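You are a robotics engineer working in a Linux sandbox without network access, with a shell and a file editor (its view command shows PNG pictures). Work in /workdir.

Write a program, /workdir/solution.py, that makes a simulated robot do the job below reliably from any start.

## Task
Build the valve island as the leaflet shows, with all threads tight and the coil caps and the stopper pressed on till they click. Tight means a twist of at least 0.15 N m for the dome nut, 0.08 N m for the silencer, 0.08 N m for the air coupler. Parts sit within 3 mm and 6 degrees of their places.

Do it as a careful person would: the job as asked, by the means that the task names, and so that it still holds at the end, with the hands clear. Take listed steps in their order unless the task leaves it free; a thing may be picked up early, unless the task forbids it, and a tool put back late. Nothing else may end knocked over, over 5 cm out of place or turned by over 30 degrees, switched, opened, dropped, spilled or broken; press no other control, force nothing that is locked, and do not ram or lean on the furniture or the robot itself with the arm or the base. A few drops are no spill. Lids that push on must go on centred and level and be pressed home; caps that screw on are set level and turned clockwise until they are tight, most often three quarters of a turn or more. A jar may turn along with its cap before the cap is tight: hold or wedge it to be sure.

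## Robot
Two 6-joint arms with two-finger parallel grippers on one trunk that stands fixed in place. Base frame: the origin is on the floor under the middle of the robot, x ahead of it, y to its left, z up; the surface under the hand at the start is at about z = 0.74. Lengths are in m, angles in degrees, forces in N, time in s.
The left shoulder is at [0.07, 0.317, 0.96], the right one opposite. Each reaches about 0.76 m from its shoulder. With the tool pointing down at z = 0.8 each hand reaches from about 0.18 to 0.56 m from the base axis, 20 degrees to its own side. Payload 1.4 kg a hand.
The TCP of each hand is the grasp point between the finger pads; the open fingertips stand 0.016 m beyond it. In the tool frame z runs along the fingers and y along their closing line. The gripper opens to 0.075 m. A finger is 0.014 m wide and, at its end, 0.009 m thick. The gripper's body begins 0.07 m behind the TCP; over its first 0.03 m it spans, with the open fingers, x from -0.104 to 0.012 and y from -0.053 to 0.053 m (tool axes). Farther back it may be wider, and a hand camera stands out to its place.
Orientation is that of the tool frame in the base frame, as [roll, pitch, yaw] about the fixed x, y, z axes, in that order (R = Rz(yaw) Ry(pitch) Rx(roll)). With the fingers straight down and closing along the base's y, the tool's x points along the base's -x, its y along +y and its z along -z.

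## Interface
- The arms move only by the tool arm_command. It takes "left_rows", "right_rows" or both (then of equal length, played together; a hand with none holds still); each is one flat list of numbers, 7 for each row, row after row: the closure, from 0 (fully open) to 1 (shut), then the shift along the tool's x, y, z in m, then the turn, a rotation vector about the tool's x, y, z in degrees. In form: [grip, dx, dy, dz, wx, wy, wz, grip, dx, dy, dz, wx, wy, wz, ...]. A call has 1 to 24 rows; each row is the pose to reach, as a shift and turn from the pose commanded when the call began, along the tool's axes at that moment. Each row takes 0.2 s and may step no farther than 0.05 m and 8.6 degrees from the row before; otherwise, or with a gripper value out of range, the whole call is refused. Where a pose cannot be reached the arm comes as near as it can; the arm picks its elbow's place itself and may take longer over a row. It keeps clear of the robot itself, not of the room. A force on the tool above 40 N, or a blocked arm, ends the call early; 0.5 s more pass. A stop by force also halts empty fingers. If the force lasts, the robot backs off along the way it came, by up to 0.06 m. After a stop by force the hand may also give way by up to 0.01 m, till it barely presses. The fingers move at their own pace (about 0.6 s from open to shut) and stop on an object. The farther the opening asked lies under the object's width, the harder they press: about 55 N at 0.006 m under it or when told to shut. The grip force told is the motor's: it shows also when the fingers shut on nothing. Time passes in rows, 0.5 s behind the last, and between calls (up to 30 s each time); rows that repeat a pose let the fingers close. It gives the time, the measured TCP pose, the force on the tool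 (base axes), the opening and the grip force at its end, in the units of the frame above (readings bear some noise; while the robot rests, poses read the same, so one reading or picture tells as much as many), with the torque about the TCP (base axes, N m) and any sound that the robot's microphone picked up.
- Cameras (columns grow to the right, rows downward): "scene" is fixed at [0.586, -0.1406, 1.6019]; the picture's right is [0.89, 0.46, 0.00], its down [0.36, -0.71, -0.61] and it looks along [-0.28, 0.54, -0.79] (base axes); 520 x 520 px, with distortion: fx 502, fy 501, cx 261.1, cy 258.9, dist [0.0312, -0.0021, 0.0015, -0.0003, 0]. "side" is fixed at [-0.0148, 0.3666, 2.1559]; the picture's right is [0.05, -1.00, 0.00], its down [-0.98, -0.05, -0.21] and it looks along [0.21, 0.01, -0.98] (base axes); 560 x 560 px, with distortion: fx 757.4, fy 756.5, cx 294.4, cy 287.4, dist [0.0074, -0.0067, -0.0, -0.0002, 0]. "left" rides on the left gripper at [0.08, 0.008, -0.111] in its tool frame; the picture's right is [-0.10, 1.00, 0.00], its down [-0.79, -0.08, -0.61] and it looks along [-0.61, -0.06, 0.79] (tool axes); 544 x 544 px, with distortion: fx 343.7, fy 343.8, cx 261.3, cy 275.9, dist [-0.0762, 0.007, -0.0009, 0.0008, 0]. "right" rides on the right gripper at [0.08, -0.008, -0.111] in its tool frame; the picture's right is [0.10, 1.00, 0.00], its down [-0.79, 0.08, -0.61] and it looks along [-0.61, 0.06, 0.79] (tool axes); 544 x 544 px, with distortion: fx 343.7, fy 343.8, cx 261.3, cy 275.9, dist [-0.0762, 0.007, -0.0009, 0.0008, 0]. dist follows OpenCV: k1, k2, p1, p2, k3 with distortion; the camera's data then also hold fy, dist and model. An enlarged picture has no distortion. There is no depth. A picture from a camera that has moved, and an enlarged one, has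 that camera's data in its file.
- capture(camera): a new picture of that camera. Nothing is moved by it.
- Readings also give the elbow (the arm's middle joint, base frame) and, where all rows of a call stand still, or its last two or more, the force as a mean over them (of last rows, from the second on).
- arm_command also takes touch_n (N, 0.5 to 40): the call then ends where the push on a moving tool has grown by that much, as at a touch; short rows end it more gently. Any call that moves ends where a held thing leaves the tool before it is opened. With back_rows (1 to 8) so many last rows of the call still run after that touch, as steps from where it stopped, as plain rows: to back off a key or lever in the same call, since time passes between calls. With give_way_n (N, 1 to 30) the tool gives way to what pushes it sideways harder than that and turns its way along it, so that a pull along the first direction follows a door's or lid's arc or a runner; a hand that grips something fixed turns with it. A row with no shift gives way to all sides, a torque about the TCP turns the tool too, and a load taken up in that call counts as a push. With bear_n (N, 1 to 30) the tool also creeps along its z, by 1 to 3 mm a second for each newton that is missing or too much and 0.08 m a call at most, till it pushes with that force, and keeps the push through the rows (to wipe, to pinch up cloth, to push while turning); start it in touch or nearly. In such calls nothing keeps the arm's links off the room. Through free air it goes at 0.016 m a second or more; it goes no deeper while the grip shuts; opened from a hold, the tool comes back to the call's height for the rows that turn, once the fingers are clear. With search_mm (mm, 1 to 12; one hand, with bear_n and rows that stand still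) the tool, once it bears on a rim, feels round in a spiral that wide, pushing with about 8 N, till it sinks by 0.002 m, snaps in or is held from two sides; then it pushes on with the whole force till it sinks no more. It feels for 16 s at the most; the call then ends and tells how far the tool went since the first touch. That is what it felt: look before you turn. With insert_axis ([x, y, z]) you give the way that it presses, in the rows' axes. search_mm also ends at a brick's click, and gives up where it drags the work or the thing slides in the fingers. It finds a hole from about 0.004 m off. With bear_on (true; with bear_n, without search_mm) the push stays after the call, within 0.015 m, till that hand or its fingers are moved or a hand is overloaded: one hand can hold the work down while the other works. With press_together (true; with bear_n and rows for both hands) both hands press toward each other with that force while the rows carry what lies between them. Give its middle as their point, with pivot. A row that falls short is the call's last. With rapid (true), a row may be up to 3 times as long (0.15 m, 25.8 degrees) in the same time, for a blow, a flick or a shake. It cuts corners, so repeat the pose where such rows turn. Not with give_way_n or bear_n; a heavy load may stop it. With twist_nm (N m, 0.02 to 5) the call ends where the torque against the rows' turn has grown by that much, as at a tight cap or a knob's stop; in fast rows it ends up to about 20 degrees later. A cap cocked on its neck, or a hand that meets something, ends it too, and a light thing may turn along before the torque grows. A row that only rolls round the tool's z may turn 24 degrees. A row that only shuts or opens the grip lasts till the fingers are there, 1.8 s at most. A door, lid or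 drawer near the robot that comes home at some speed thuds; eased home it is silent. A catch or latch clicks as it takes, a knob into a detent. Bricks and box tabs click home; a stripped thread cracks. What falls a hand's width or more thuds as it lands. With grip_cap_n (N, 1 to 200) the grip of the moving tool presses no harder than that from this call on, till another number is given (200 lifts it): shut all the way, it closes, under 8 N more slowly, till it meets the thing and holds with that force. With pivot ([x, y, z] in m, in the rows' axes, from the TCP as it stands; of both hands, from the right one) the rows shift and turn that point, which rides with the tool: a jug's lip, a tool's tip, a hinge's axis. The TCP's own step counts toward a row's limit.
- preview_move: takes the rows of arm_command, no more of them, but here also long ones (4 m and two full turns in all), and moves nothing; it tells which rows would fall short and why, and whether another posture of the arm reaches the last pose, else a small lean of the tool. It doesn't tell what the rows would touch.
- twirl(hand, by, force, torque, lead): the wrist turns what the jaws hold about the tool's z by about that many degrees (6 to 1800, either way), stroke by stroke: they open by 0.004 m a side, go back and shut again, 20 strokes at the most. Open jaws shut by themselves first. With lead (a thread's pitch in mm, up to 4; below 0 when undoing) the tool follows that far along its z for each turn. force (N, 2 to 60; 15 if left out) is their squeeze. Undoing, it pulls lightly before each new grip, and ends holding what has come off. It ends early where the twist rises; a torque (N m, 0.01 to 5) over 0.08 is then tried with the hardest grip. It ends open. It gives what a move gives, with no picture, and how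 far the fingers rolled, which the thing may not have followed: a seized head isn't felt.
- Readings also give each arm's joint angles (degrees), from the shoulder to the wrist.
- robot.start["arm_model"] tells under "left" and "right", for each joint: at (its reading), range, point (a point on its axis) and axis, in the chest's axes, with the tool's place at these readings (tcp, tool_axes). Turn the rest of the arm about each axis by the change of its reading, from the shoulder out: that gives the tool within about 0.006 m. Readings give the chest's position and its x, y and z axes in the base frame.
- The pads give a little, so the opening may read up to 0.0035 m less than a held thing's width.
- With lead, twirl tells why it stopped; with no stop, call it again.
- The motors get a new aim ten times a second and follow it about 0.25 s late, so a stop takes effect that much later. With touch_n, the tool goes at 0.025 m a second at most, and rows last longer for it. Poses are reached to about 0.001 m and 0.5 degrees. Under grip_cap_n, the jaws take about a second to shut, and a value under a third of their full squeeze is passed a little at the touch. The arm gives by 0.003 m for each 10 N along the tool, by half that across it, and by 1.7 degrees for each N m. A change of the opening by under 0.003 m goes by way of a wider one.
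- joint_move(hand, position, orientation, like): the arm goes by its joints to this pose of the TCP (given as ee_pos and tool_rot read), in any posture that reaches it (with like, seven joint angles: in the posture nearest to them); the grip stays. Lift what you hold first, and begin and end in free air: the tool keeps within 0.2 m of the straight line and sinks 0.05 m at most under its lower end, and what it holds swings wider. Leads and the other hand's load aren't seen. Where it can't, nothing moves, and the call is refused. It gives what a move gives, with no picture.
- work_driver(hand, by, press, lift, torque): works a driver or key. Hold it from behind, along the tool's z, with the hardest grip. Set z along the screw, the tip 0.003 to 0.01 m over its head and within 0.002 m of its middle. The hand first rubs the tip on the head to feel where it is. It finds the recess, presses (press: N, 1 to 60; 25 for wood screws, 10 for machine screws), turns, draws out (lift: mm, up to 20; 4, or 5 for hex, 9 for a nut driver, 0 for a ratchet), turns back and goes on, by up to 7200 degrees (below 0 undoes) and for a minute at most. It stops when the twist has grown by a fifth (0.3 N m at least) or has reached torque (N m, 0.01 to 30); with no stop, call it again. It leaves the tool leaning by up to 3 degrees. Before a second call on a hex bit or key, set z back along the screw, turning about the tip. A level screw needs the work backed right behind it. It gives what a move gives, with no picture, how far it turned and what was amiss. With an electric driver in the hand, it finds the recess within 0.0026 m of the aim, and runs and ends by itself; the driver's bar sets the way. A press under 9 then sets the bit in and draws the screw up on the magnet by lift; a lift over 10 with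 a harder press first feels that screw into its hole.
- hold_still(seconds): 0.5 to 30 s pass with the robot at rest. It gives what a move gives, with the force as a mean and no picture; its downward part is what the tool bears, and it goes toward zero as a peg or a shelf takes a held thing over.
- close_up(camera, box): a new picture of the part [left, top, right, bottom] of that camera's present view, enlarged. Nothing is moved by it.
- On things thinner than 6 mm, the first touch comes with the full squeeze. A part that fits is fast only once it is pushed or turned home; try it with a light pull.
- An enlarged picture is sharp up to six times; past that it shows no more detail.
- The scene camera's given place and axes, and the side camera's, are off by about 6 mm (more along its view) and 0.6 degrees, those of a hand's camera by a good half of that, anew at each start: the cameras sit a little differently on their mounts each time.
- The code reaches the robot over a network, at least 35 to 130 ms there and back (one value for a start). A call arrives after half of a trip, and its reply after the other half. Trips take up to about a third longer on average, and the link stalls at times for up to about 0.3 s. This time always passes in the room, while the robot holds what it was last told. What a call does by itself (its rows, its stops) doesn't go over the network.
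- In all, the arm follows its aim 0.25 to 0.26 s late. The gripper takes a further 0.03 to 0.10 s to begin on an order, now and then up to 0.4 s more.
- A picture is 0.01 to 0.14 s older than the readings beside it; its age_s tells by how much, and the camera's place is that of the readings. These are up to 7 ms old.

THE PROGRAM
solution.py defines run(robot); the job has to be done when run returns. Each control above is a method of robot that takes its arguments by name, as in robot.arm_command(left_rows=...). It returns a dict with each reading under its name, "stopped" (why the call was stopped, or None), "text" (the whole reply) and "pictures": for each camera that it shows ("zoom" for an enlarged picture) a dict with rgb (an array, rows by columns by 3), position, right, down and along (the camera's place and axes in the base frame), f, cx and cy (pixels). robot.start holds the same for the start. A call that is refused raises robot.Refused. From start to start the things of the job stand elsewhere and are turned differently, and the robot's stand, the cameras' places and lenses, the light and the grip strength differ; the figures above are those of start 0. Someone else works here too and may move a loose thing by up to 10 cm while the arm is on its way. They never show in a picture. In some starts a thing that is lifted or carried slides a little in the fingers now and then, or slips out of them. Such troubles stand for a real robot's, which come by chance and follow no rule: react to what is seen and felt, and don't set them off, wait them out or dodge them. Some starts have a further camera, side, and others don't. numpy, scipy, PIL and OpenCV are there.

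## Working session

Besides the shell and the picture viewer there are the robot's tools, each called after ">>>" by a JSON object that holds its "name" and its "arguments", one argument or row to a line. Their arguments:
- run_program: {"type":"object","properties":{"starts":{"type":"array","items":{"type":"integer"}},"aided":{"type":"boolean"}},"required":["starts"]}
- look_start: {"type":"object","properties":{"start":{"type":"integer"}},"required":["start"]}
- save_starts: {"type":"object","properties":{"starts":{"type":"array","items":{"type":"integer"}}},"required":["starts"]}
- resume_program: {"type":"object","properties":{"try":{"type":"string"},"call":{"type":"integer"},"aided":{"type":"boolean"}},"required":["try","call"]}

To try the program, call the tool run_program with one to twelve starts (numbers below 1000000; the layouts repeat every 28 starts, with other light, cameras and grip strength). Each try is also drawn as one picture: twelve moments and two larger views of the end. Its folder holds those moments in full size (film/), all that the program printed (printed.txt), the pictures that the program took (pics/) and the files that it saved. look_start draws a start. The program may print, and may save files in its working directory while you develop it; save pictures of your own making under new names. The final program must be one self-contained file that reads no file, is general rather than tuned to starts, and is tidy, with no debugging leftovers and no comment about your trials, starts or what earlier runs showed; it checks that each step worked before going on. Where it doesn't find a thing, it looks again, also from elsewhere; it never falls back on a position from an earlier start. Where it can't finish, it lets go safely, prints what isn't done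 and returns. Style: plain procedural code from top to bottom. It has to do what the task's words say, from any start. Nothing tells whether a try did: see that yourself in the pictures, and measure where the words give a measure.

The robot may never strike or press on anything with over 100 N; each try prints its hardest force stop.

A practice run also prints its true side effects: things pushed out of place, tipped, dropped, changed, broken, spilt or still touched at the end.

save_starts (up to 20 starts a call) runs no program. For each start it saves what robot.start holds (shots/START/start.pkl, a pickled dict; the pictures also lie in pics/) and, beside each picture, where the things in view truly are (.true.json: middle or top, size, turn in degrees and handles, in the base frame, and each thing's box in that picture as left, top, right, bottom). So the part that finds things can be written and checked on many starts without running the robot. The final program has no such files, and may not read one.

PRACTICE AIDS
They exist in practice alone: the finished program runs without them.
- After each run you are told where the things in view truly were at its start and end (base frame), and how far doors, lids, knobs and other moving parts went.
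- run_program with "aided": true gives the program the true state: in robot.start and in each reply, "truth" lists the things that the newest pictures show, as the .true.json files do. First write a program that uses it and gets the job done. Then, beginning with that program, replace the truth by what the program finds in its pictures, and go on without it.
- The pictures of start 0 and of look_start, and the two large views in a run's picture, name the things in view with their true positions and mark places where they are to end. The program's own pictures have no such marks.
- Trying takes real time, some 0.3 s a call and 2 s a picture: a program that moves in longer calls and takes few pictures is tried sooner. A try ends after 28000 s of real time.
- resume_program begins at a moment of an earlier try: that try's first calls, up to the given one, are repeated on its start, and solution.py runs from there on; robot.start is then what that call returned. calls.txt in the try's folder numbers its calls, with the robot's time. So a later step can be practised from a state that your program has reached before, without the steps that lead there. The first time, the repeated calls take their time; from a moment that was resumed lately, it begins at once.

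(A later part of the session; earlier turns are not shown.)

```bash
cd /workdir; cat src/i_routes.py src/j_grasps.py
```

```text
# ---------------------------------------------------------------- keeping clear of things

FIXED_COLUMNS = np.array([[0.0415, 0, 1, 0, 0.1265, 0.434, 0, 0.868, 0.795], [-0.04, 0, 1, 0, 0, 0, 0.05, 2.5, 0]])
FOLDED = np.array([0, -5, 102, 72, 0, 0]) * DEG
PARKED = 95 * DEG


@functools.lru_cache(64)
def hand_balls(opening):
    """Balls (x, y, z, radius) in the tool frame that hold the fingers, the gripper's body, the camera and the wrist."""
    balls = []
    for z in (16, 12.5, 9, 5, 1, -3, -8, -13, -19, -26, -34, -44, -58):
        heel, thick = np.interp(z, [-44, 16], [-95, -7]), np.interp(z, [-44, -2, 16], [21, 9, 5])
        balls += [(x, side * (opening / 2 / MM + y), z, 0.05 * (16 - z))
                  for x in np.linspace(heel, 7, 4) for y in (0.2 * thick, thick) for side in (-1, 1)]
    balls += [(x, y, -76, 12) for x in np.linspace(-98, 6, 6) for y in np.linspace(-47, 47, 6)]
    balls += [(x, y, -130, 21) for x in (72, 88) for y in (-10, 10)] + [(x, 0, -150, 16) for x in (20, 45)]
    balls += [(-44, 0, z, 52) for z in (-125, -170, -215)]
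    return np.array(balls) * MM


def arm_balls(hand, q):
    """Middles and radii of coarse balls that hold a whole arm."""
    T, _, (base, lift, elbow, wrist, _, _) = linkage(hand, q)
    k = np.linspace(0, 1, 7)[:, None]
    hand_points = apply(T, np.array([[-44, 0, -170], [-44, 0, -120], [-44, 25, -70], [-44, -25, -70], [-15, 25, -20], [-15, -25, -20], [70, 0, -135]]) * MM)
    return (np.vstack([base - 0.06 * UP, lift + (elbow - lift) * k, elbow + (wrist - elbow) * k, hand_points]),
            np.r_[np.full(15, 0.055), 0.06, 0.06, 0.065, 0.065, 0.04, 0.04, 0.035])


def obstacles(cell, without=()):
    return np.vstack([FIXED_COLUMNS] + [columns_of(t) for t in cell.things if all(t is not other for other in without)])


def clearance(columns, poses, balls):
    """The narrowest gap between the balls and the columns at each tool pose; gaps over 3 cm are not told apart."""
    gaps, columns = np.full(len(poses), 0.03), columns.astype(np.float32)
    halves = abs(columns[:, 2:4]) * columns[:, 4:5] + abs(columns[:, [3, 2]]) * columns[:, 5:6] + columns[:, 6:7] + 0.03
    for first in range(0, len(poses), 256):
        points = apply_all(poses[first:first + 256], balls[:, :3]).reshape(-1, 3).astype(np.float32)
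        radii = np.resize(balls[:, 3].astype(np.float32), len(points))
        for kind in (columns[:, 7] < TABLE + 0.05, columns[:, 7] >= TABLE + 0.05):
            some = np.flatnonzero(points[:, 2] - radii < columns[kind, 7].max(initial=0) + 0.03)
            (x, y, z), r = points[some].T.copy(), radii[some]
            west, east, south, north, low = x - r, x + r, y - r, y + r, z - r
            starts, ends = columns[:, :2] - halves, columns[:, :2] + halves
            near = (ends > [west.min(initial=9), south.min(initial=9)]) & (starts < [east.max(initial=-9), north.max(initial=-9)])
            for k in np.flatnonzero(kind & near.all(1)):
                close = some[(low < columns[k, 7] + 0.03) & (east > starts[k, 0]) & (west < ends[k, 0]) & (north > starts[k, 1]) & (south < ends[k, 1])]
                if len(close):
                    np.minimum.at(gaps, first + close // len(balls), (gap_to(columns[k:k + 1], points[close]) - radii[close]).astype(float))
    return gaps


def above_table(poses, balls):
    return (poses[:, 2, :3] @ balls[:, :3].T - balls[:, 3]).min(1) + poses[:, 2, 3] - TABLE


def platform_gaps(eyes, targets):
    """By how much lines of sight clear the platform."""
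    return gap_to(FIXED_COLUMNS[:1], np.linspace(targets, eyes, 24)).min(0)


def room_in_joints(q):
    """How far postures are from the nearest joint limit."""
    return np.minimum(q - LOWEST, HIGHEST - q).min(-1)


def gap_to_itself(hand, postures):
    """How much more room the hand has, at each posture, from the platform, the shoulder and the upper arm than the robot insists on."""
    balls = hand_balls(0.04)
    balls = balls[balls[:, 0] < 0.06]
    gaps, (T, _, (base, lift, elbow, *_)) = np.ones(len(postures)), linkage(hand, postures)
    near = np.flatnonzero(np.minimum(T[:, 0, 3], T[:, 0, 3] - 0.2 * T[:, 0, 2]) < 0.33)
    for k in np.split(near, range(100, len(near), 100)):
        points = apply_all(T[k], balls[:, :3])
        own = np.hstack([np.linspace(base[k] - 0.1 * UP, base[k], 4, axis=1), np.linspace(lift[k], elbow[k], 8, axis=1)])
        squares = norm(own)[..., None] ** 2 + norm(points)[:, None] ** 2 - 2 * own @ points.transpose(0, 2, 1)
        to_arm = (np.sqrt(abs(squares)) - np.repeat([0.085, 0.073], [4, 8])[:, None]).min(1)
        gaps[k] = (np.minimum(gap_to(FIXED_COLUMNS, points) - 2 * MM, to_arm) - balls[:, 3]).min(1)
    return gaps


def gaps_along(cell, hand, postures, columns):
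    """The narrowest gap of the hand, its load and the forearm at each of some postures."""
    arm = cell.arms[hand]
    balls = np.vstack([hand_balls(max(arm.width, arm.opening)), np.c_[arm.load, np.zeros(len(arm.load))]])
    postures = np.array(postures)
    poses = tool_pose(cell, hand, q=postures)
    gaps = np.minimum(clearance(columns, poses, balls), above_table(poses, balls))
    forearms = np.linspace(*linkage(hand, postures)[2][2:4], 7, axis=1)
    gaps = np.minimum(gaps, gap_to(columns[columns[:, 7] > 0.85], forearms).min(1) - 0.055)
    return np.minimum(gaps, 3 * gap_to_itself(hand, postures))


def raised(cell, hand, q, height):
    """The posture with the tool lifted to a height, and drawn in as far as that needs."""
    T = tool_pose(cell, hand, q=q)
    inward = (shoulder(hand) - T[:3, 3]) * [1, 1, 0]
    trials = joints_for(cell, hand, np.array([moved(T, UP * max(height - T[2, 3], 0) + inward * k) for k in np.arange(0, 0.4, 0.02)]))
    trials[:, 3:] = np.clip(trials[:, 3:], LOWEST[3:] + [0.1, 0.1, 0.01], HIGHEST[3:] - [0.1, 0.1, 0.01])
    good = np.flatnonzero((room_in_joints(trials) > 0) & (trials[:, 2] > STRETCHED + 5 * DEG))
    return trials[good[0]] if len(good) else q


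def route(cell, hand, goal, without=()):
    """Joint readings, row by row, on a short way to a posture that keeps clear of things."""
    arm, columns = cell.arms[hand], obstacles(cell, without)
    wanted = 0.022 if arm.calibrated else 0.03
    ends = gaps_along(cell, hand, [arm.q, goal], columns) - 3 * MM
    lifts = [[raised(cell, hand, q, height) for q in (arm.q, goal)] for height in (0.83, 0.87, 0.92, 0.98)]
    folded = [FOLDED + q * [1, 0, 0, 0, 0, 1] for q in (arm.q, goal)]
    choices = [[], *lifts[:3], [lifts[1][0], (folded[0] + folded[1]) / 2, lifts[1][1]], lifts[3],
               [lifts[2][0], *folded, lifts[2][1]], [lifts[3][0], *folded, lifts[3][1]]]
    best, widest = None, -np.inf
    for stops in choices:
        stops = [arm.q, *stops, goal]
        rows = [q for a, b in zip(stops, stops[1:]) if norm(b - a) > 0.1 * DEG for q in swing(hand, a, b)] or [goal]
        fine = np.array([a + (b - a) * k for a, b in zip([arm.q] + rows, rows) for k in (0.5, 1)])
        places = forward(hand, np.array([arm.q, *fine]))[:, :3, 3]
        leeway = np.minimum(ends[0] + 0.3 * norm((places[1:] - places[0])[:, :2]), ends[1] + 0.3 * norm((places[1:] - places[-1])[:, :2]))
        margin = (gaps_along(cell, hand, fine, columns) - np.minimum(leeway, wanted)).min()
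        if margin > widest:
            best, widest = rows, margin
        if margin >= -1e-6:
            break
    return best


def park(cell, hand):
    """Folds an arm away to its own side."""
    goal = FOLDED + [SIDE[hand] * PARKED, 0, 0, 0, 0, 0]
    if abs(cell.arms[hand].q - goal).max() > 8 * DEG:
        drive(cell, hand, [row(q) for q in route(cell, hand, goal)])


def travel(cell, hand, goal, opening=None, without=(), ending=()):
    """Takes an arm to a posture and on through some more, after moving the other arm out of the way.

    Before it stretches out, the arm stops once, so that its aim is known well enough not to overreach.
    """
    park(cell, "left" if hand == "right" else "right")
    postures = route(cell, hand, goal, without)
    stop = max((k for k, q in enumerate(postures) if q[2] > STRETCHED + 5 * DEG), default=0)
    if stop and goal[2] < STRETCHED - 5 * DEG:
        drive(cell, hand, [row(q, opening) for q in postures[:stop + 1] + [postures[stop]]])
        postures = postures[stop + 1:]
    *postures, before, last = [cell.arms[hand].q, *postures]
    postures = [*postures, before, *[before + (last - before) * k for k in (0.55, 0.85, 1)], *ending][1:]
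    drive(cell, hand, [row(q, opening) for q in postures + postures[-1:]])
    if norm(cell.arms[hand].force) > FREE_AIR_FORCE:
        raise trouble(cell.arms[hand], f"the {hand} hand does not come to rest in free air")


def viewpoints(cell, hand, target, distances, count, random):
    """Safe postures from which a hand's camera sees a point above its fingers, each with the direction of the view."""
    arm = cell.arms[hand]
    heading = np.arctan2(*(target - shoulder(hand))[1::-1])
    to_tool = inverse(camera_in_tool(cell, hand))
    poses = []
    for _ in range(count):
        R = turn(2, heading + random.uniform(-1.9, 1.9)) @ turn(1, random.uniform(-0.6, 0.5)) @ turn(0, random.uniform(-0.4, 0.4)) @ FINGERS_DOWN
        ray = np.array([random.uniform(-0.15, 0.15), random.uniform(-0.36, -0.2), 1])
        sight = apply(inverse(to_tool), ray / norm(ray) * random.uniform(*distances))
        poses.append(pose(R, target - R @ sight))
    poses = np.array(poses)
    q = joints_for(cell, hand, poses)
    rays = target - (poses @ inverse(to_tool))[:, :3, 3]
    rays /= norm(rays)[:, None]
    balls = np.vstack([hand_balls(FULL_OPENING), np.c_[arm.load, np.zeros(len(arm.load))]]) + [0, 0, 0, 0 if arm.calibrated else 0.03]
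    good = (room_in_joints(q) > 8 * DEG) & (rays[:, 2] < -0.62) & (above_table(poses, balls) > 0.04)
    good[good] = clearance(obstacles(cell), poses[good], balls) > 0.025
    good &= (q[:, 1] > -15 * DEG) & (q[:, 0] * SIDE[hand] > -70 * DEG) & (q[:, 2] > STRETCHED - 5 * DEG)
    good[good] = gap_to_itself(hand, q[good]) > 0.01
    good &= platform_gaps((poses @ inverse(to_tool))[:, :3, 3], target) > 8 * MM
    return q[good], rays[good]


# ---------------------------------------------------------------- getting to know the place

def calibrate(cell, hand):
    """Looks at the manifold from several postures and at the fingertips, till the arm's errors are known."""
    arm, random = cell.arms[hand], np.random.default_rng(1)
    visited, found = [], 0
    for attempt in range(9):
        target = apply(manifold_pose(cell), np.array([0, 0, PLATE * MM]))
        q, rays = viewpoints(cell, hand, target, (0.2, 0.32) if found else (0.3, 0.36), 1500, random)
        if not len(q):
            continue
        if found:
            novelty = np.min([norm((q - other) * [1.5, 1, 1, 1, 1, 0.5]) for other in visited], 0)
            goal = q[(novelty - 0.15 * norm(q - arm.q)).argmax()]
        else:
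            goal = q[(rays[:, 2] + 0.2 * norm(q[:, 4:]) + 0.3 * attempt * random.random(len(q))).argmin()]
        travel(cell, hand, goal, 0.075 if attempt % 2 else 0.06)
        visited.append(goal)
        if attempt < 3:
            measure_fingers(cell, hand)
        found += measure_manifold(cell, shoot(cell, hand)) is not None
        arm.calibrated = found >= 3
        if found == 6:
            return True
    return arm.calibrated


def spot_manifold(cell):
    """Seeks the manifold with the scene camera, then with the hands' cameras; gives the scene's view and its pose in that."""
    for attempt, y in enumerate((0.1, -0.15, 0.35) * 2):
        cell.bench = pose(turn(2, -np.pi / 2), [0.55, y, TABLE])
        if attempt < 3:
            view = scene = scene_view(cell, table_places(pose(p=TABLE * UP), (0.12, 0.9), (-0.75, 0.9)))
        else:
            view = look_at(cell, np.array([0.42, y, TABLE]), (0.42, 0.5))
        work = view and find_manifold(view, cell.work, np.array([0.4, 0.1, TABLE]), 0.42, (3 if view.hand else 0.5) * DEG)
        if work:
            set_manifold(cell, work.pose, (25 if view.hand else 7) * MM)
            cell.things, seen = [work], inverse(scene.pose) @ work.pose
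            refresh(cell)
            return scene, None if view.hand else seen
    raise RuntimeError("the manifold is not to be found")


def get_bearings(cell):
    """Finds the manifold and the leaflet, and calibrates both arms and the scene camera."""
    for hand in SIDE:
        park(cell, hand)
    view, seen = spot_manifold(cell)

    def place_bench():
        work = cell.things[0]
        if seen is not None:
            view.pose = cell.lenses["scene"].pose = work.pose @ inverse(seen)
        cell.bench = bench_of(work.pose)
        view.table = bench_colour(cell, view)
        cell.things = [work, find_leaflet(view, [work])]

    place_bench()
    for hand in sorted(SIDE, key=lambda hand: SIDE[hand] * cell.bench[1, 3]):
        calibrate(cell, hand)
    if not working_hands(cell):
        raise RuntimeError("neither hand's camera finds the manifold")
    learn(cell, lambda x, now=cell.x[MANIFOLD].copy(): x[MANIFOLD] - now, np.eye(3) / (0.05 * MM) ** 2)
    place_bench()


def shortfall(cell, kind):
    """How many things of a kind are yet to be found."""
    return WANTED.get(kind, 1) - sum(thing.kind == kind for thing in cell.things)


def take_stock(cell, view):
    """Drops the loose things that a view should show and does not, or that were in doubt, and adds those that it shows anew.

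    A clear find is added even to a full count while one of its kind is out of sight, for that one may have been moved.
    """
    unseen = []
    for thing in [t for t in cell.things if t.seat is None and t.kind != "leaflet"]:
        rating = rate(view, thing, others_than(cell, thing), 4 * MM)[0] if in_front(view, thing) else None
        if rating is None or rating.seen <= 0.55:
            unseen.append(thing.kind)
        elif thing.edges < 0.48 or not convincing(rating, thing.edges) if thing.kind in WANTED else rating.fit < 0.45:
            cell.things = others_than(cell, thing)
    for thing in discover(view, cell.things, cell.bench):
        if shortfall(cell, thing.kind) > 0 or thing.kind in unseen and thing.edges > 0.6 and thing.rating.seen > 0.8:
            cell.things.append(thing)


def survey(cell):
    """Folds both arms away and finds the loose things anew with the scene camera; gives its view."""
    for hand in SIDE:
        park(cell, hand)
    view = scene_view(cell, table_places(cell.bench, (-0.62, 0.62), (-0.2, 0.42)))
    take_stock(cell, view)
    return view


def in_plain_view(cell, view, places):
    """Whether a view would show a small part at each of some places on the table."""
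    pixels = pixels_of(view, places + 8 * MM * UP)
    covered = sample((paint_things(view, cell.things) | view.hidden).astype(np.float32), pixels[None])[0] > 0
    near = norm(places - view.pose[:3, 3]) < view.f[0] / 850
    return in_sight(view, pixels, 20) & ~covered & near & ((places - view.pose[:3, 3]) @ view.pose[:3, 2] > 0)
< truncated lines 285-448 >
...              + np.interp(sight_gaps(backed_off(poses[good], lift), poses[good]), [0, 10 * MM], [4, 0]))
    return costs


def mixed_costs(cell, hand, tools, openings, columns, lift=HOVER):
    """The costs of tool poses whose openings differ along the first axis."""
    openings = np.round(np.asarray(openings) / (2 * MM)) * 2 * MM
    costs = np.empty(tools.shape[:-2])
    for opening in np.unique(openings):
        some = openings == opening
        costs[some] = pose_costs(cell, hand, tools[some].reshape(-1, 4, 4), opening, columns, lift).reshape(costs[some].shape)
    return costs


def grasp_costs(cell, hand, kind, poses, margin, columns, lift=HOVER):
    """The cost of the hand's pose for each good grasp (rows) with the part at each pose (columns), and those poses."""
    tools = poses @ np.array([grasp.tool for grasp in GRASPS[kind]])[:, None]
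    return mixed_costs(cell, hand, tools, [grasp.opening + 2 * margin for grasp in GRASPS[kind]], columns, lift), tools


def repeat_costs(cell, tools):
    """A charge on tool poses like those at which something has failed."""
    return sum(2.5 * np.exp(-norm((tools - failed)[..., :3, 3]) / 0.04 - ((tools - failed)[..., :3, :3] ** 2).sum((-1, -2)) / 1.5)
               for failed in cell.tried)


def going_costs(cell, hand, tools):
    """What it costs to go and grip at some tool poses."""
    return 0.3 * norm(joints_for(cell, hand, tools) - cell.arms[hand].q) + repeat_costs(cell, tools)


def seating_costs(cell, hand, seat, columns):
    """The cost of each good grasp at a seat, and the part's best pose there in the manifold's frame."""
    poses = seat.pose @ copies(ROUND if seat.kind in THREADED else MODELS[seat.kind].symmetry)
    costs, tools = grasp_costs(cell, hand, seat.kind, manifold_pose(cell) @ poses, 2.5 * MM, columns, seat.entry + 30 * MM)
    costs += repeat_costs(cell, tools)
    if seat.kind in THREADED:
        costs = np.mean([np.roll(costs, k, 1) for k in range(5)], 0)
    return costs.min(1) + [grasp.cost for grasp in GRASPS[seat.kind]], poses[costs.argmin(1)]


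def working_hands(cell):
    return [hand for hand, arm in cell.arms.items() if arm.calibrated]


def plan_direct(cell, thing, seat):
    """The best single grasp from a part's place to its seat."""
    columns, starts = obstacles(cell, [thing]), thing.pose @ copies(MODELS[thing.kind].symmetry)
    plans = []
    for hand in working_hands(cell):
        costs, tools = grasp_costs(cell, hand, thing.kind, starts, 5 * MM, columns)
        back, goals = seating_costs(cell, hand, seat, columns)
        costs += going_costs(cell, hand, tools) + back[:, None]
        k, copy = np.unravel_index(costs.argmin(), costs.shape)
        plans.append(Record(cost=costs.min(), hand=hand, thing=thing, grasp=GRASPS[thing.kind][k], start=starts[copy], seat=goals[k]))
    return min(plans, key=lambda plan: plan.cost)


# ---------------------------------------------------------------- moving a part to a better place

SKIN_STEP = 2 * MM
RELAY_COST = 2.5
LYING_COST = 25


def skin_of(shape):
    """Points all over a part's outside; for each the closing line through it, and the part's width and middle along that."""
    counts = np.ceil(np.ptp(shape.corners, axis=0) / SKIN_STEP - 0.1)
    grid = np.stack(np.meshgrid(*[np.arange(n) - (n - 1) / 2 for n in counts]), -1).reshape(-1, 3) * SKIN_STEP + shape.middle
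    points, axes = [], []
    for solid in shape.solids:
        heights = grid @ solid.normals.T - solid.offsets
        k, face = np.nonzero((heights > -SKIN_STEP) & (heights.max(1, keepdims=True) <= 0))
        normals = solid.normals[face]
        on_face = grid[k] - normals * heights[k, face][:, None]
        bare = np.all([((on_face + 0.3 * MM * normals) @ s.normals.T - s.offsets).max(1) > 0 for s in shape.solids], 0)
        bare &= (on_face @ solid.normals.T - solid.offsets).max(1) < 0.01 * MM
        points += list(on_face[bare])
        axes += [n if abs(n[2]) > 0.99 else n * [1, 1, 0] / norm(n[:2]) for n in normals[bare]]
    points, axes = np.array(points), np.array(axes)
    spans = [((points - p) @ axis)[norm(np.cross(points - p, axis)) < 2.5 * MM] for p, axis in zip(points, axes)]
    low, high = np.array([[span.min(), span.max()] for span in spans]).T
    return Record(points=points, axes=axes, widths=high - low, middles=points + axes * (low + high)[:, None] / 2, centre=points.mean(0))


SKINS = {kind: skin_of(MODELS[kind]) for kind in SITES}


def releases_of(kind):
    """The attitudes in which a part may be let go, those in which it then settles, and what each costs."""
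    shape, centre = MODELS[kind], SKINS[kind].centre
    foot = shape.corners[shape.corners[:, 2] < 0.5 * MM] - centre
    ways = [(np.eye(4), np.eye(4), 0.0)]
    for way, share in itertools.product(copies(12)[:, :3, 0], (0.4, 0.7, 1)):
        edge = (foot @ way).max()
        lean = share * min(np.arctan2(edge, 1.1 * shape.corners[:, 2].max()), np.arcsin(min(8 * MM / edge, 1)))
        ways.append((resting(shape, UP * np.cos(lean) - way * np.sin(lean)), np.eye(4), 4 * share ** 2))
    for copy, up in itertools.product(copies(shape.symmetry or 12), shape.lying):
        rest = resting(shape, copy[:3, :3] @ up)
        ways.append((rest, rest, LYING_COST * (1 - rest[2, 2])))
    return Record(poses=np.array([way[0] for way in ways]), rests=np.array([way[1] for way in ways]), costs=np.array([way[2] for way in ways]))


RELEASES = {kind: releases_of(kind) for kind in SITES}


def release_costs(kind, tools, opening):
    """The cost of each way to let go (columns) of a part that is held with some tool poses in its frame (rows)."""
    poses = (pose(p=TABLE * UP) @ RELEASES[kind].poses @ tools[:, None]).reshape(-1, 4, 4)
    gaps = np.full(len(poses), -1.0)
    steep = (poses[:, 2, 2] < -0.35) & (abs(poses[:, 2, 1]) < 0.7)
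    gaps[steep] = table_gaps(poses[steep], hand_balls(opening + 8 * MM))
    costs = np.where(gaps > 0, 3 * np.exp(-abs(gaps) / (4 * MM)) + 2 * (1 + poses[:, 2, 2]), np.inf)
    return costs.reshape(len(tools), -1) + RELEASES[kind].costs


def strew_grasps(random, thing, count):
    """Random tool poses round a part that keep the fingertips over its support; some stand askew to the faces they grip."""
    skin, T = SKINS[thing.kind], thing.pose
    k = random.choice(np.flatnonzero((abs(skin.axes @ T[2, :3]) < 0.6) & (abs(skin.widths - 0.029) < 0.023)), count)
    R = Rotation.from_euler("ZYX", random.uniform([-180, -68, -45], [180, 48, 45], (count, 3)), degrees=True).as_matrix() @ FINGERS_DOWN
    axes = skin.axes[k] @ T[:3, :3].T
    turning = np.cross(R[:, :, 1], axes * np.sign((axes * R[:, :, 1]).sum(1))[:, None])
    turning /= np.sinc(np.arcsin(np.minimum(norm(turning), 1)) / np.pi)[:, None]
    askew = np.minimum(np.clip(random.uniform(-25, 50, count), 0, 42) * DEG, norm(turning))
    rest = turning * (askew / norm(turning))[:, None]
    openings = skin.widths[k] + askew * random.uniform(8 * MM, 26 * MM, count)
    tools, squared = np.tile(np.eye(4), (2, count, 1, 1))
    tools[:, :3, :3] = Rotation.from_rotvec(turning - rest).as_matrix() @ R
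    squared[:, :3, :3] = Rotation.from_rotvec(turning).as_matrix() @ R
    middles = apply(T, skin.middles[k])
    tools[:, :3, 3] = middles - (tools[:, :3, :3] @ random.uniform([-3 * MM, 0, 5 * MM], [3 * MM, 0, 14 * MM], (count, 3))[..., None])[..., 0]
    floors = (tools[:, 2, 3] + TIP * tools[:, 2, 2] - 6 * MM * abs(tools[:, 2, 0]) - (openings / 2 + 6 * MM) * abs(tools[:, 2, 1])
              - apply(T, MODELS[thing.kind].corners)[:, 2].min())
    tools[:, :3, 3] += (backed_off(tools, 1.0) - tools)[:, :3, 3] * (np.maximum(-floors, 0) / np.sqrt(1 - tools[:, 2, 1] ** 2))[:, None]
    squared[:, :3, 3] = middles + Rotation.from_rotvec(rest).apply(tools[:, :3, 3] - middles)
    return Record(k=k, tools=tools, squared=squared, askew=askew, openings=openings, floors=floors)


def between_fingers(points, tools, margin):
    """For each tool pose, where points lie along its closing line; zero for those beside the fingers."""
    x, y, z = ((points - tools[:, None, :3, 3]) @ tools[:, :3, :3]).T
    heel = np.interp(z, [-44 * MM, 0, TIP], [-95 * MM, -14 * MM, -6 * MM])
    return (y * ((z < TIP - 0.3 * MM + margin) & (x < 6 * MM + margin) & (x > heel - margin))).T


def rough_grasps(cell, hand, thing, count, columns):
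    """The best few of many random grasps that bite well and let the part be set down."""
    skin, many = SKINS[thing.kind], strew_grasps(cell.random, thing, count)
    points, widths, own = apply(thing.pose, skin.points), skin.widths[many.k], inverse(thing.pose)
    lever = norm(np.cross(skin.middles - skin.centre, skin.axes))[many.k]
    costs = (mixed_costs(cell, hand, many.tools, many.openings + 8 * MM, columns) + going_costs(cell, hand, many.tools)
             + 11 * many.askew + 1.5 * (1 + many.tools[:, 2, 2]) + lever / 0.025)
    sideways = np.interp(-many.squared[:, :3, 2] @ thing.pose[:3, 2], [0.3, 0.6], [LYING_COST, 0])
    order, grasps = np.argsort(costs + sideways)[:min(np.isfinite(costs).sum(), 1200)], []
    for some in [order[first:first + 100] for first in range(0, len(order), 100)]:
        held, half = between_fingers(points, many.squared[some], 0), widths[some, None] / 2
        met = held * (between_fingers(points, backed_off(many.tools[some], 1.5 * MM * (thing.kind != "gasket")), 0) != 0)
        area = np.minimum((met > half - MM).sum(1), (met < MM - half).sum(1)) * SKIN_STEP ** 2
        passed = np.max([abs(between_fingers(points, backed_off(many.tools[some], d), 2 * MM)).max(1) for d in (0, 9 * MM)], 0)
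        area *= 4 if thing.kind == "gasket" else 1
        good = (area > 10 * MM ** 2) & (abs(held) < half + 1.2 * MM).all(1) & (passed < many.openings[some] / 2 + 1.5 * MM)
        for k, bite in zip(some[good], area[good]):
            place = Record(point=skin.middles[many.k[k]], axis=skin.axes[many.k[k]], width=widths[k],
                           floor=many.floors[k] * (many.floors[k] > MM), force=20 if thing.kind == "gasket" else 50)
            grasp = Record(site=place, tool=own @ many.tools[k], squared=own @ many.squared[k], opening=many.openings[k],
                           cost=costs[k] + 70 * MM ** 2 / bite)
            grasp.promise = grasp.cost + release_costs(thing.kind, grasp.squared[None], place.width).min()
            grasps.append(grasp)
    return sorted((grasp for grasp in grasps if grasp.promise < np.inf), key=lambda grasp: grasp.promise)[:6]


def free_spots(cell, kind, columns):
    """Poses at some places amid the things on the table, well apart, with room round them and within easy reach."""
    count, tried = (24, 1500) if kind == "bar" else (9, 500)
    places = table_places(cell.bench, (-0.42, 0.42), (-0.08, 0.24), 0.015)
    reach = np.array([norm((places - shoulder(hand))[:, :2]) for hand in working_hands(cell)])
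    merits = np.minimum(gap_to(columns, places + [0, 0, 2 * MM]), 0.08) - 0.25 * abs(reach - 0.38).min(0)
    merits += 0.015 * (reach.max(0) < 0.5) - (places[:, 0] < 0.25) + 0.005 * cell.random.random(len(places))
    inside = (places[:, :2] @ cell.ground[:, :2].T + cell.ground[:, 2]).max(1) < -0.035
    spots = []
    for place in places[inside][np.argsort(-merits[inside])[:tried]]:
        if len(spots) < count and all(norm(place - spot) > 0.07 for spot in spots):
            spots.append(place)
    return np.array([pose(p=spot) @ copies(12) for spot in spots])


def body_balls(kind):
    """Points all over a part's outline, as balls without size."""
    solids = MODELS[kind].solids
    points = [np.linspace(a, b, int(norm(b - a) / (8 * MM)) + 2)[1:] for s in solids for ring in (s.a, s.b)
              for a, b in zip(ring[::1 + len(ring) // 8], np.roll(ring[::1 + len(ring) // 8], 1, 0))]
    return np.c_[np.vstack(points), np.zeros(sum(map(len, points)))]


def onward_costs(cell, seat, spots, columns):
    """What it will cost to bring a part to a seat from each of some upright poses."""
    costs = np.min([(grasp_costs(cell, hand, seat.kind, spots.reshape(-1, 4, 4), 5 * MM, columns)[0]
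                     + seating_costs(cell, hand, seat, columns)[0][:, None]).min(0) for hand in working_hands(cell)], 0)
    repeats = MODELS[seat.kind].symmetry or 12
    return np.minimum(np.tile(costs.reshape(len(spots), repeats, -1).min(1), repeats).ravel(), 20)


def plan_release(cell, hand, thing, tool, width, spots, onward, columns):
    """Where to let go of a part that is held with a tool pose in its frame; one that has to lie is laid with its top toward the arm."""
    spots, ways = spots.reshape(-1, 4, 4), RELEASES[thing.kind]
    first = release_costs(thing.kind, tool[None], width)[0]
    best = Record(cost=np.inf)
    for k in np.argsort(first)[:12]:
        if first[k] + onward.min() + 2 < best.cost:
            poses, rests = spots @ ways.poses[k], spots @ ways.rests[k]
            inward = (shoulder(hand) - rests[:, :3, 3]) * [1, 1, 0]
            gaps = clearance(columns, rests, body_balls(thing.kind))
            costs = (first[k] + pose_costs(cell, hand, poses @ tool, width + 8 * MM, columns) + repeat_costs(cell, poses @ tool)
                     + 2 * norm((poses - thing.pose)[:, :3, 3]) + np.where(gaps > 10 * MM, 20 * np.exp(-abs(gaps) / (7 * MM)), np.inf)
                     + np.where(rests[:, 2, 2] > 0.9, onward, onward.min() + 4 - 4 * (rests[:, :3, 2] * inward).sum(1) / norm(inward)))
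            if costs.min() < best.cost:
                best = Record(cost=costs.min(), pose=poses[costs.argmin()], rest=rests[costs.argmin()])
    return best


def plan_relay(cell, thing, later_costs):
    """The best grasp with which to set a part down on a spot that later_costs(spots, columns) favours."""
    columns = obstacles(cell, [thing])
    spots = free_spots(cell, thing.kind, columns)
    onward = later_costs(spots, columns)
    best = Record(cost=np.inf)
    for count in (2000, 12000, 60000):
        for hand in working_hands(cell):
            for grasp in rough_grasps(cell, hand, thing, count, columns):
                if RELAY_COST + grasp.promise + onward.min() < best.cost:
                    cost = RELAY_COST + grasp.cost + plan_release(cell, hand, thing, grasp.squared, grasp.site.width, spots, onward, columns).cost
                    best = min(best, Record(cost=cost, hand=hand, thing=thing, grasp=grasp, start=thing.pose, seat=None), key=lambda plan: plan.cost)
        if best.cost < onward.min() + np.log(count) + 2:
            break
    return best


def plan_move(cell, things, seat):
    """The cheapest next move that brings one of some like parts to a seat or nearer to it, or None."""
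    best = min((plan_direct(cell, thing, seat) for thing in things), key=lambda plan: plan.cost)
    for thing in things:
        if best.cost > (RELAY_COST + 4 if best.seat is not None else 14):
            best = min(best, plan_relay(cell, thing, functools.partial(onward_costs, cell, seat)), key=lambda plan: plan.cost)
    return best if best.cost < np.inf else None
```

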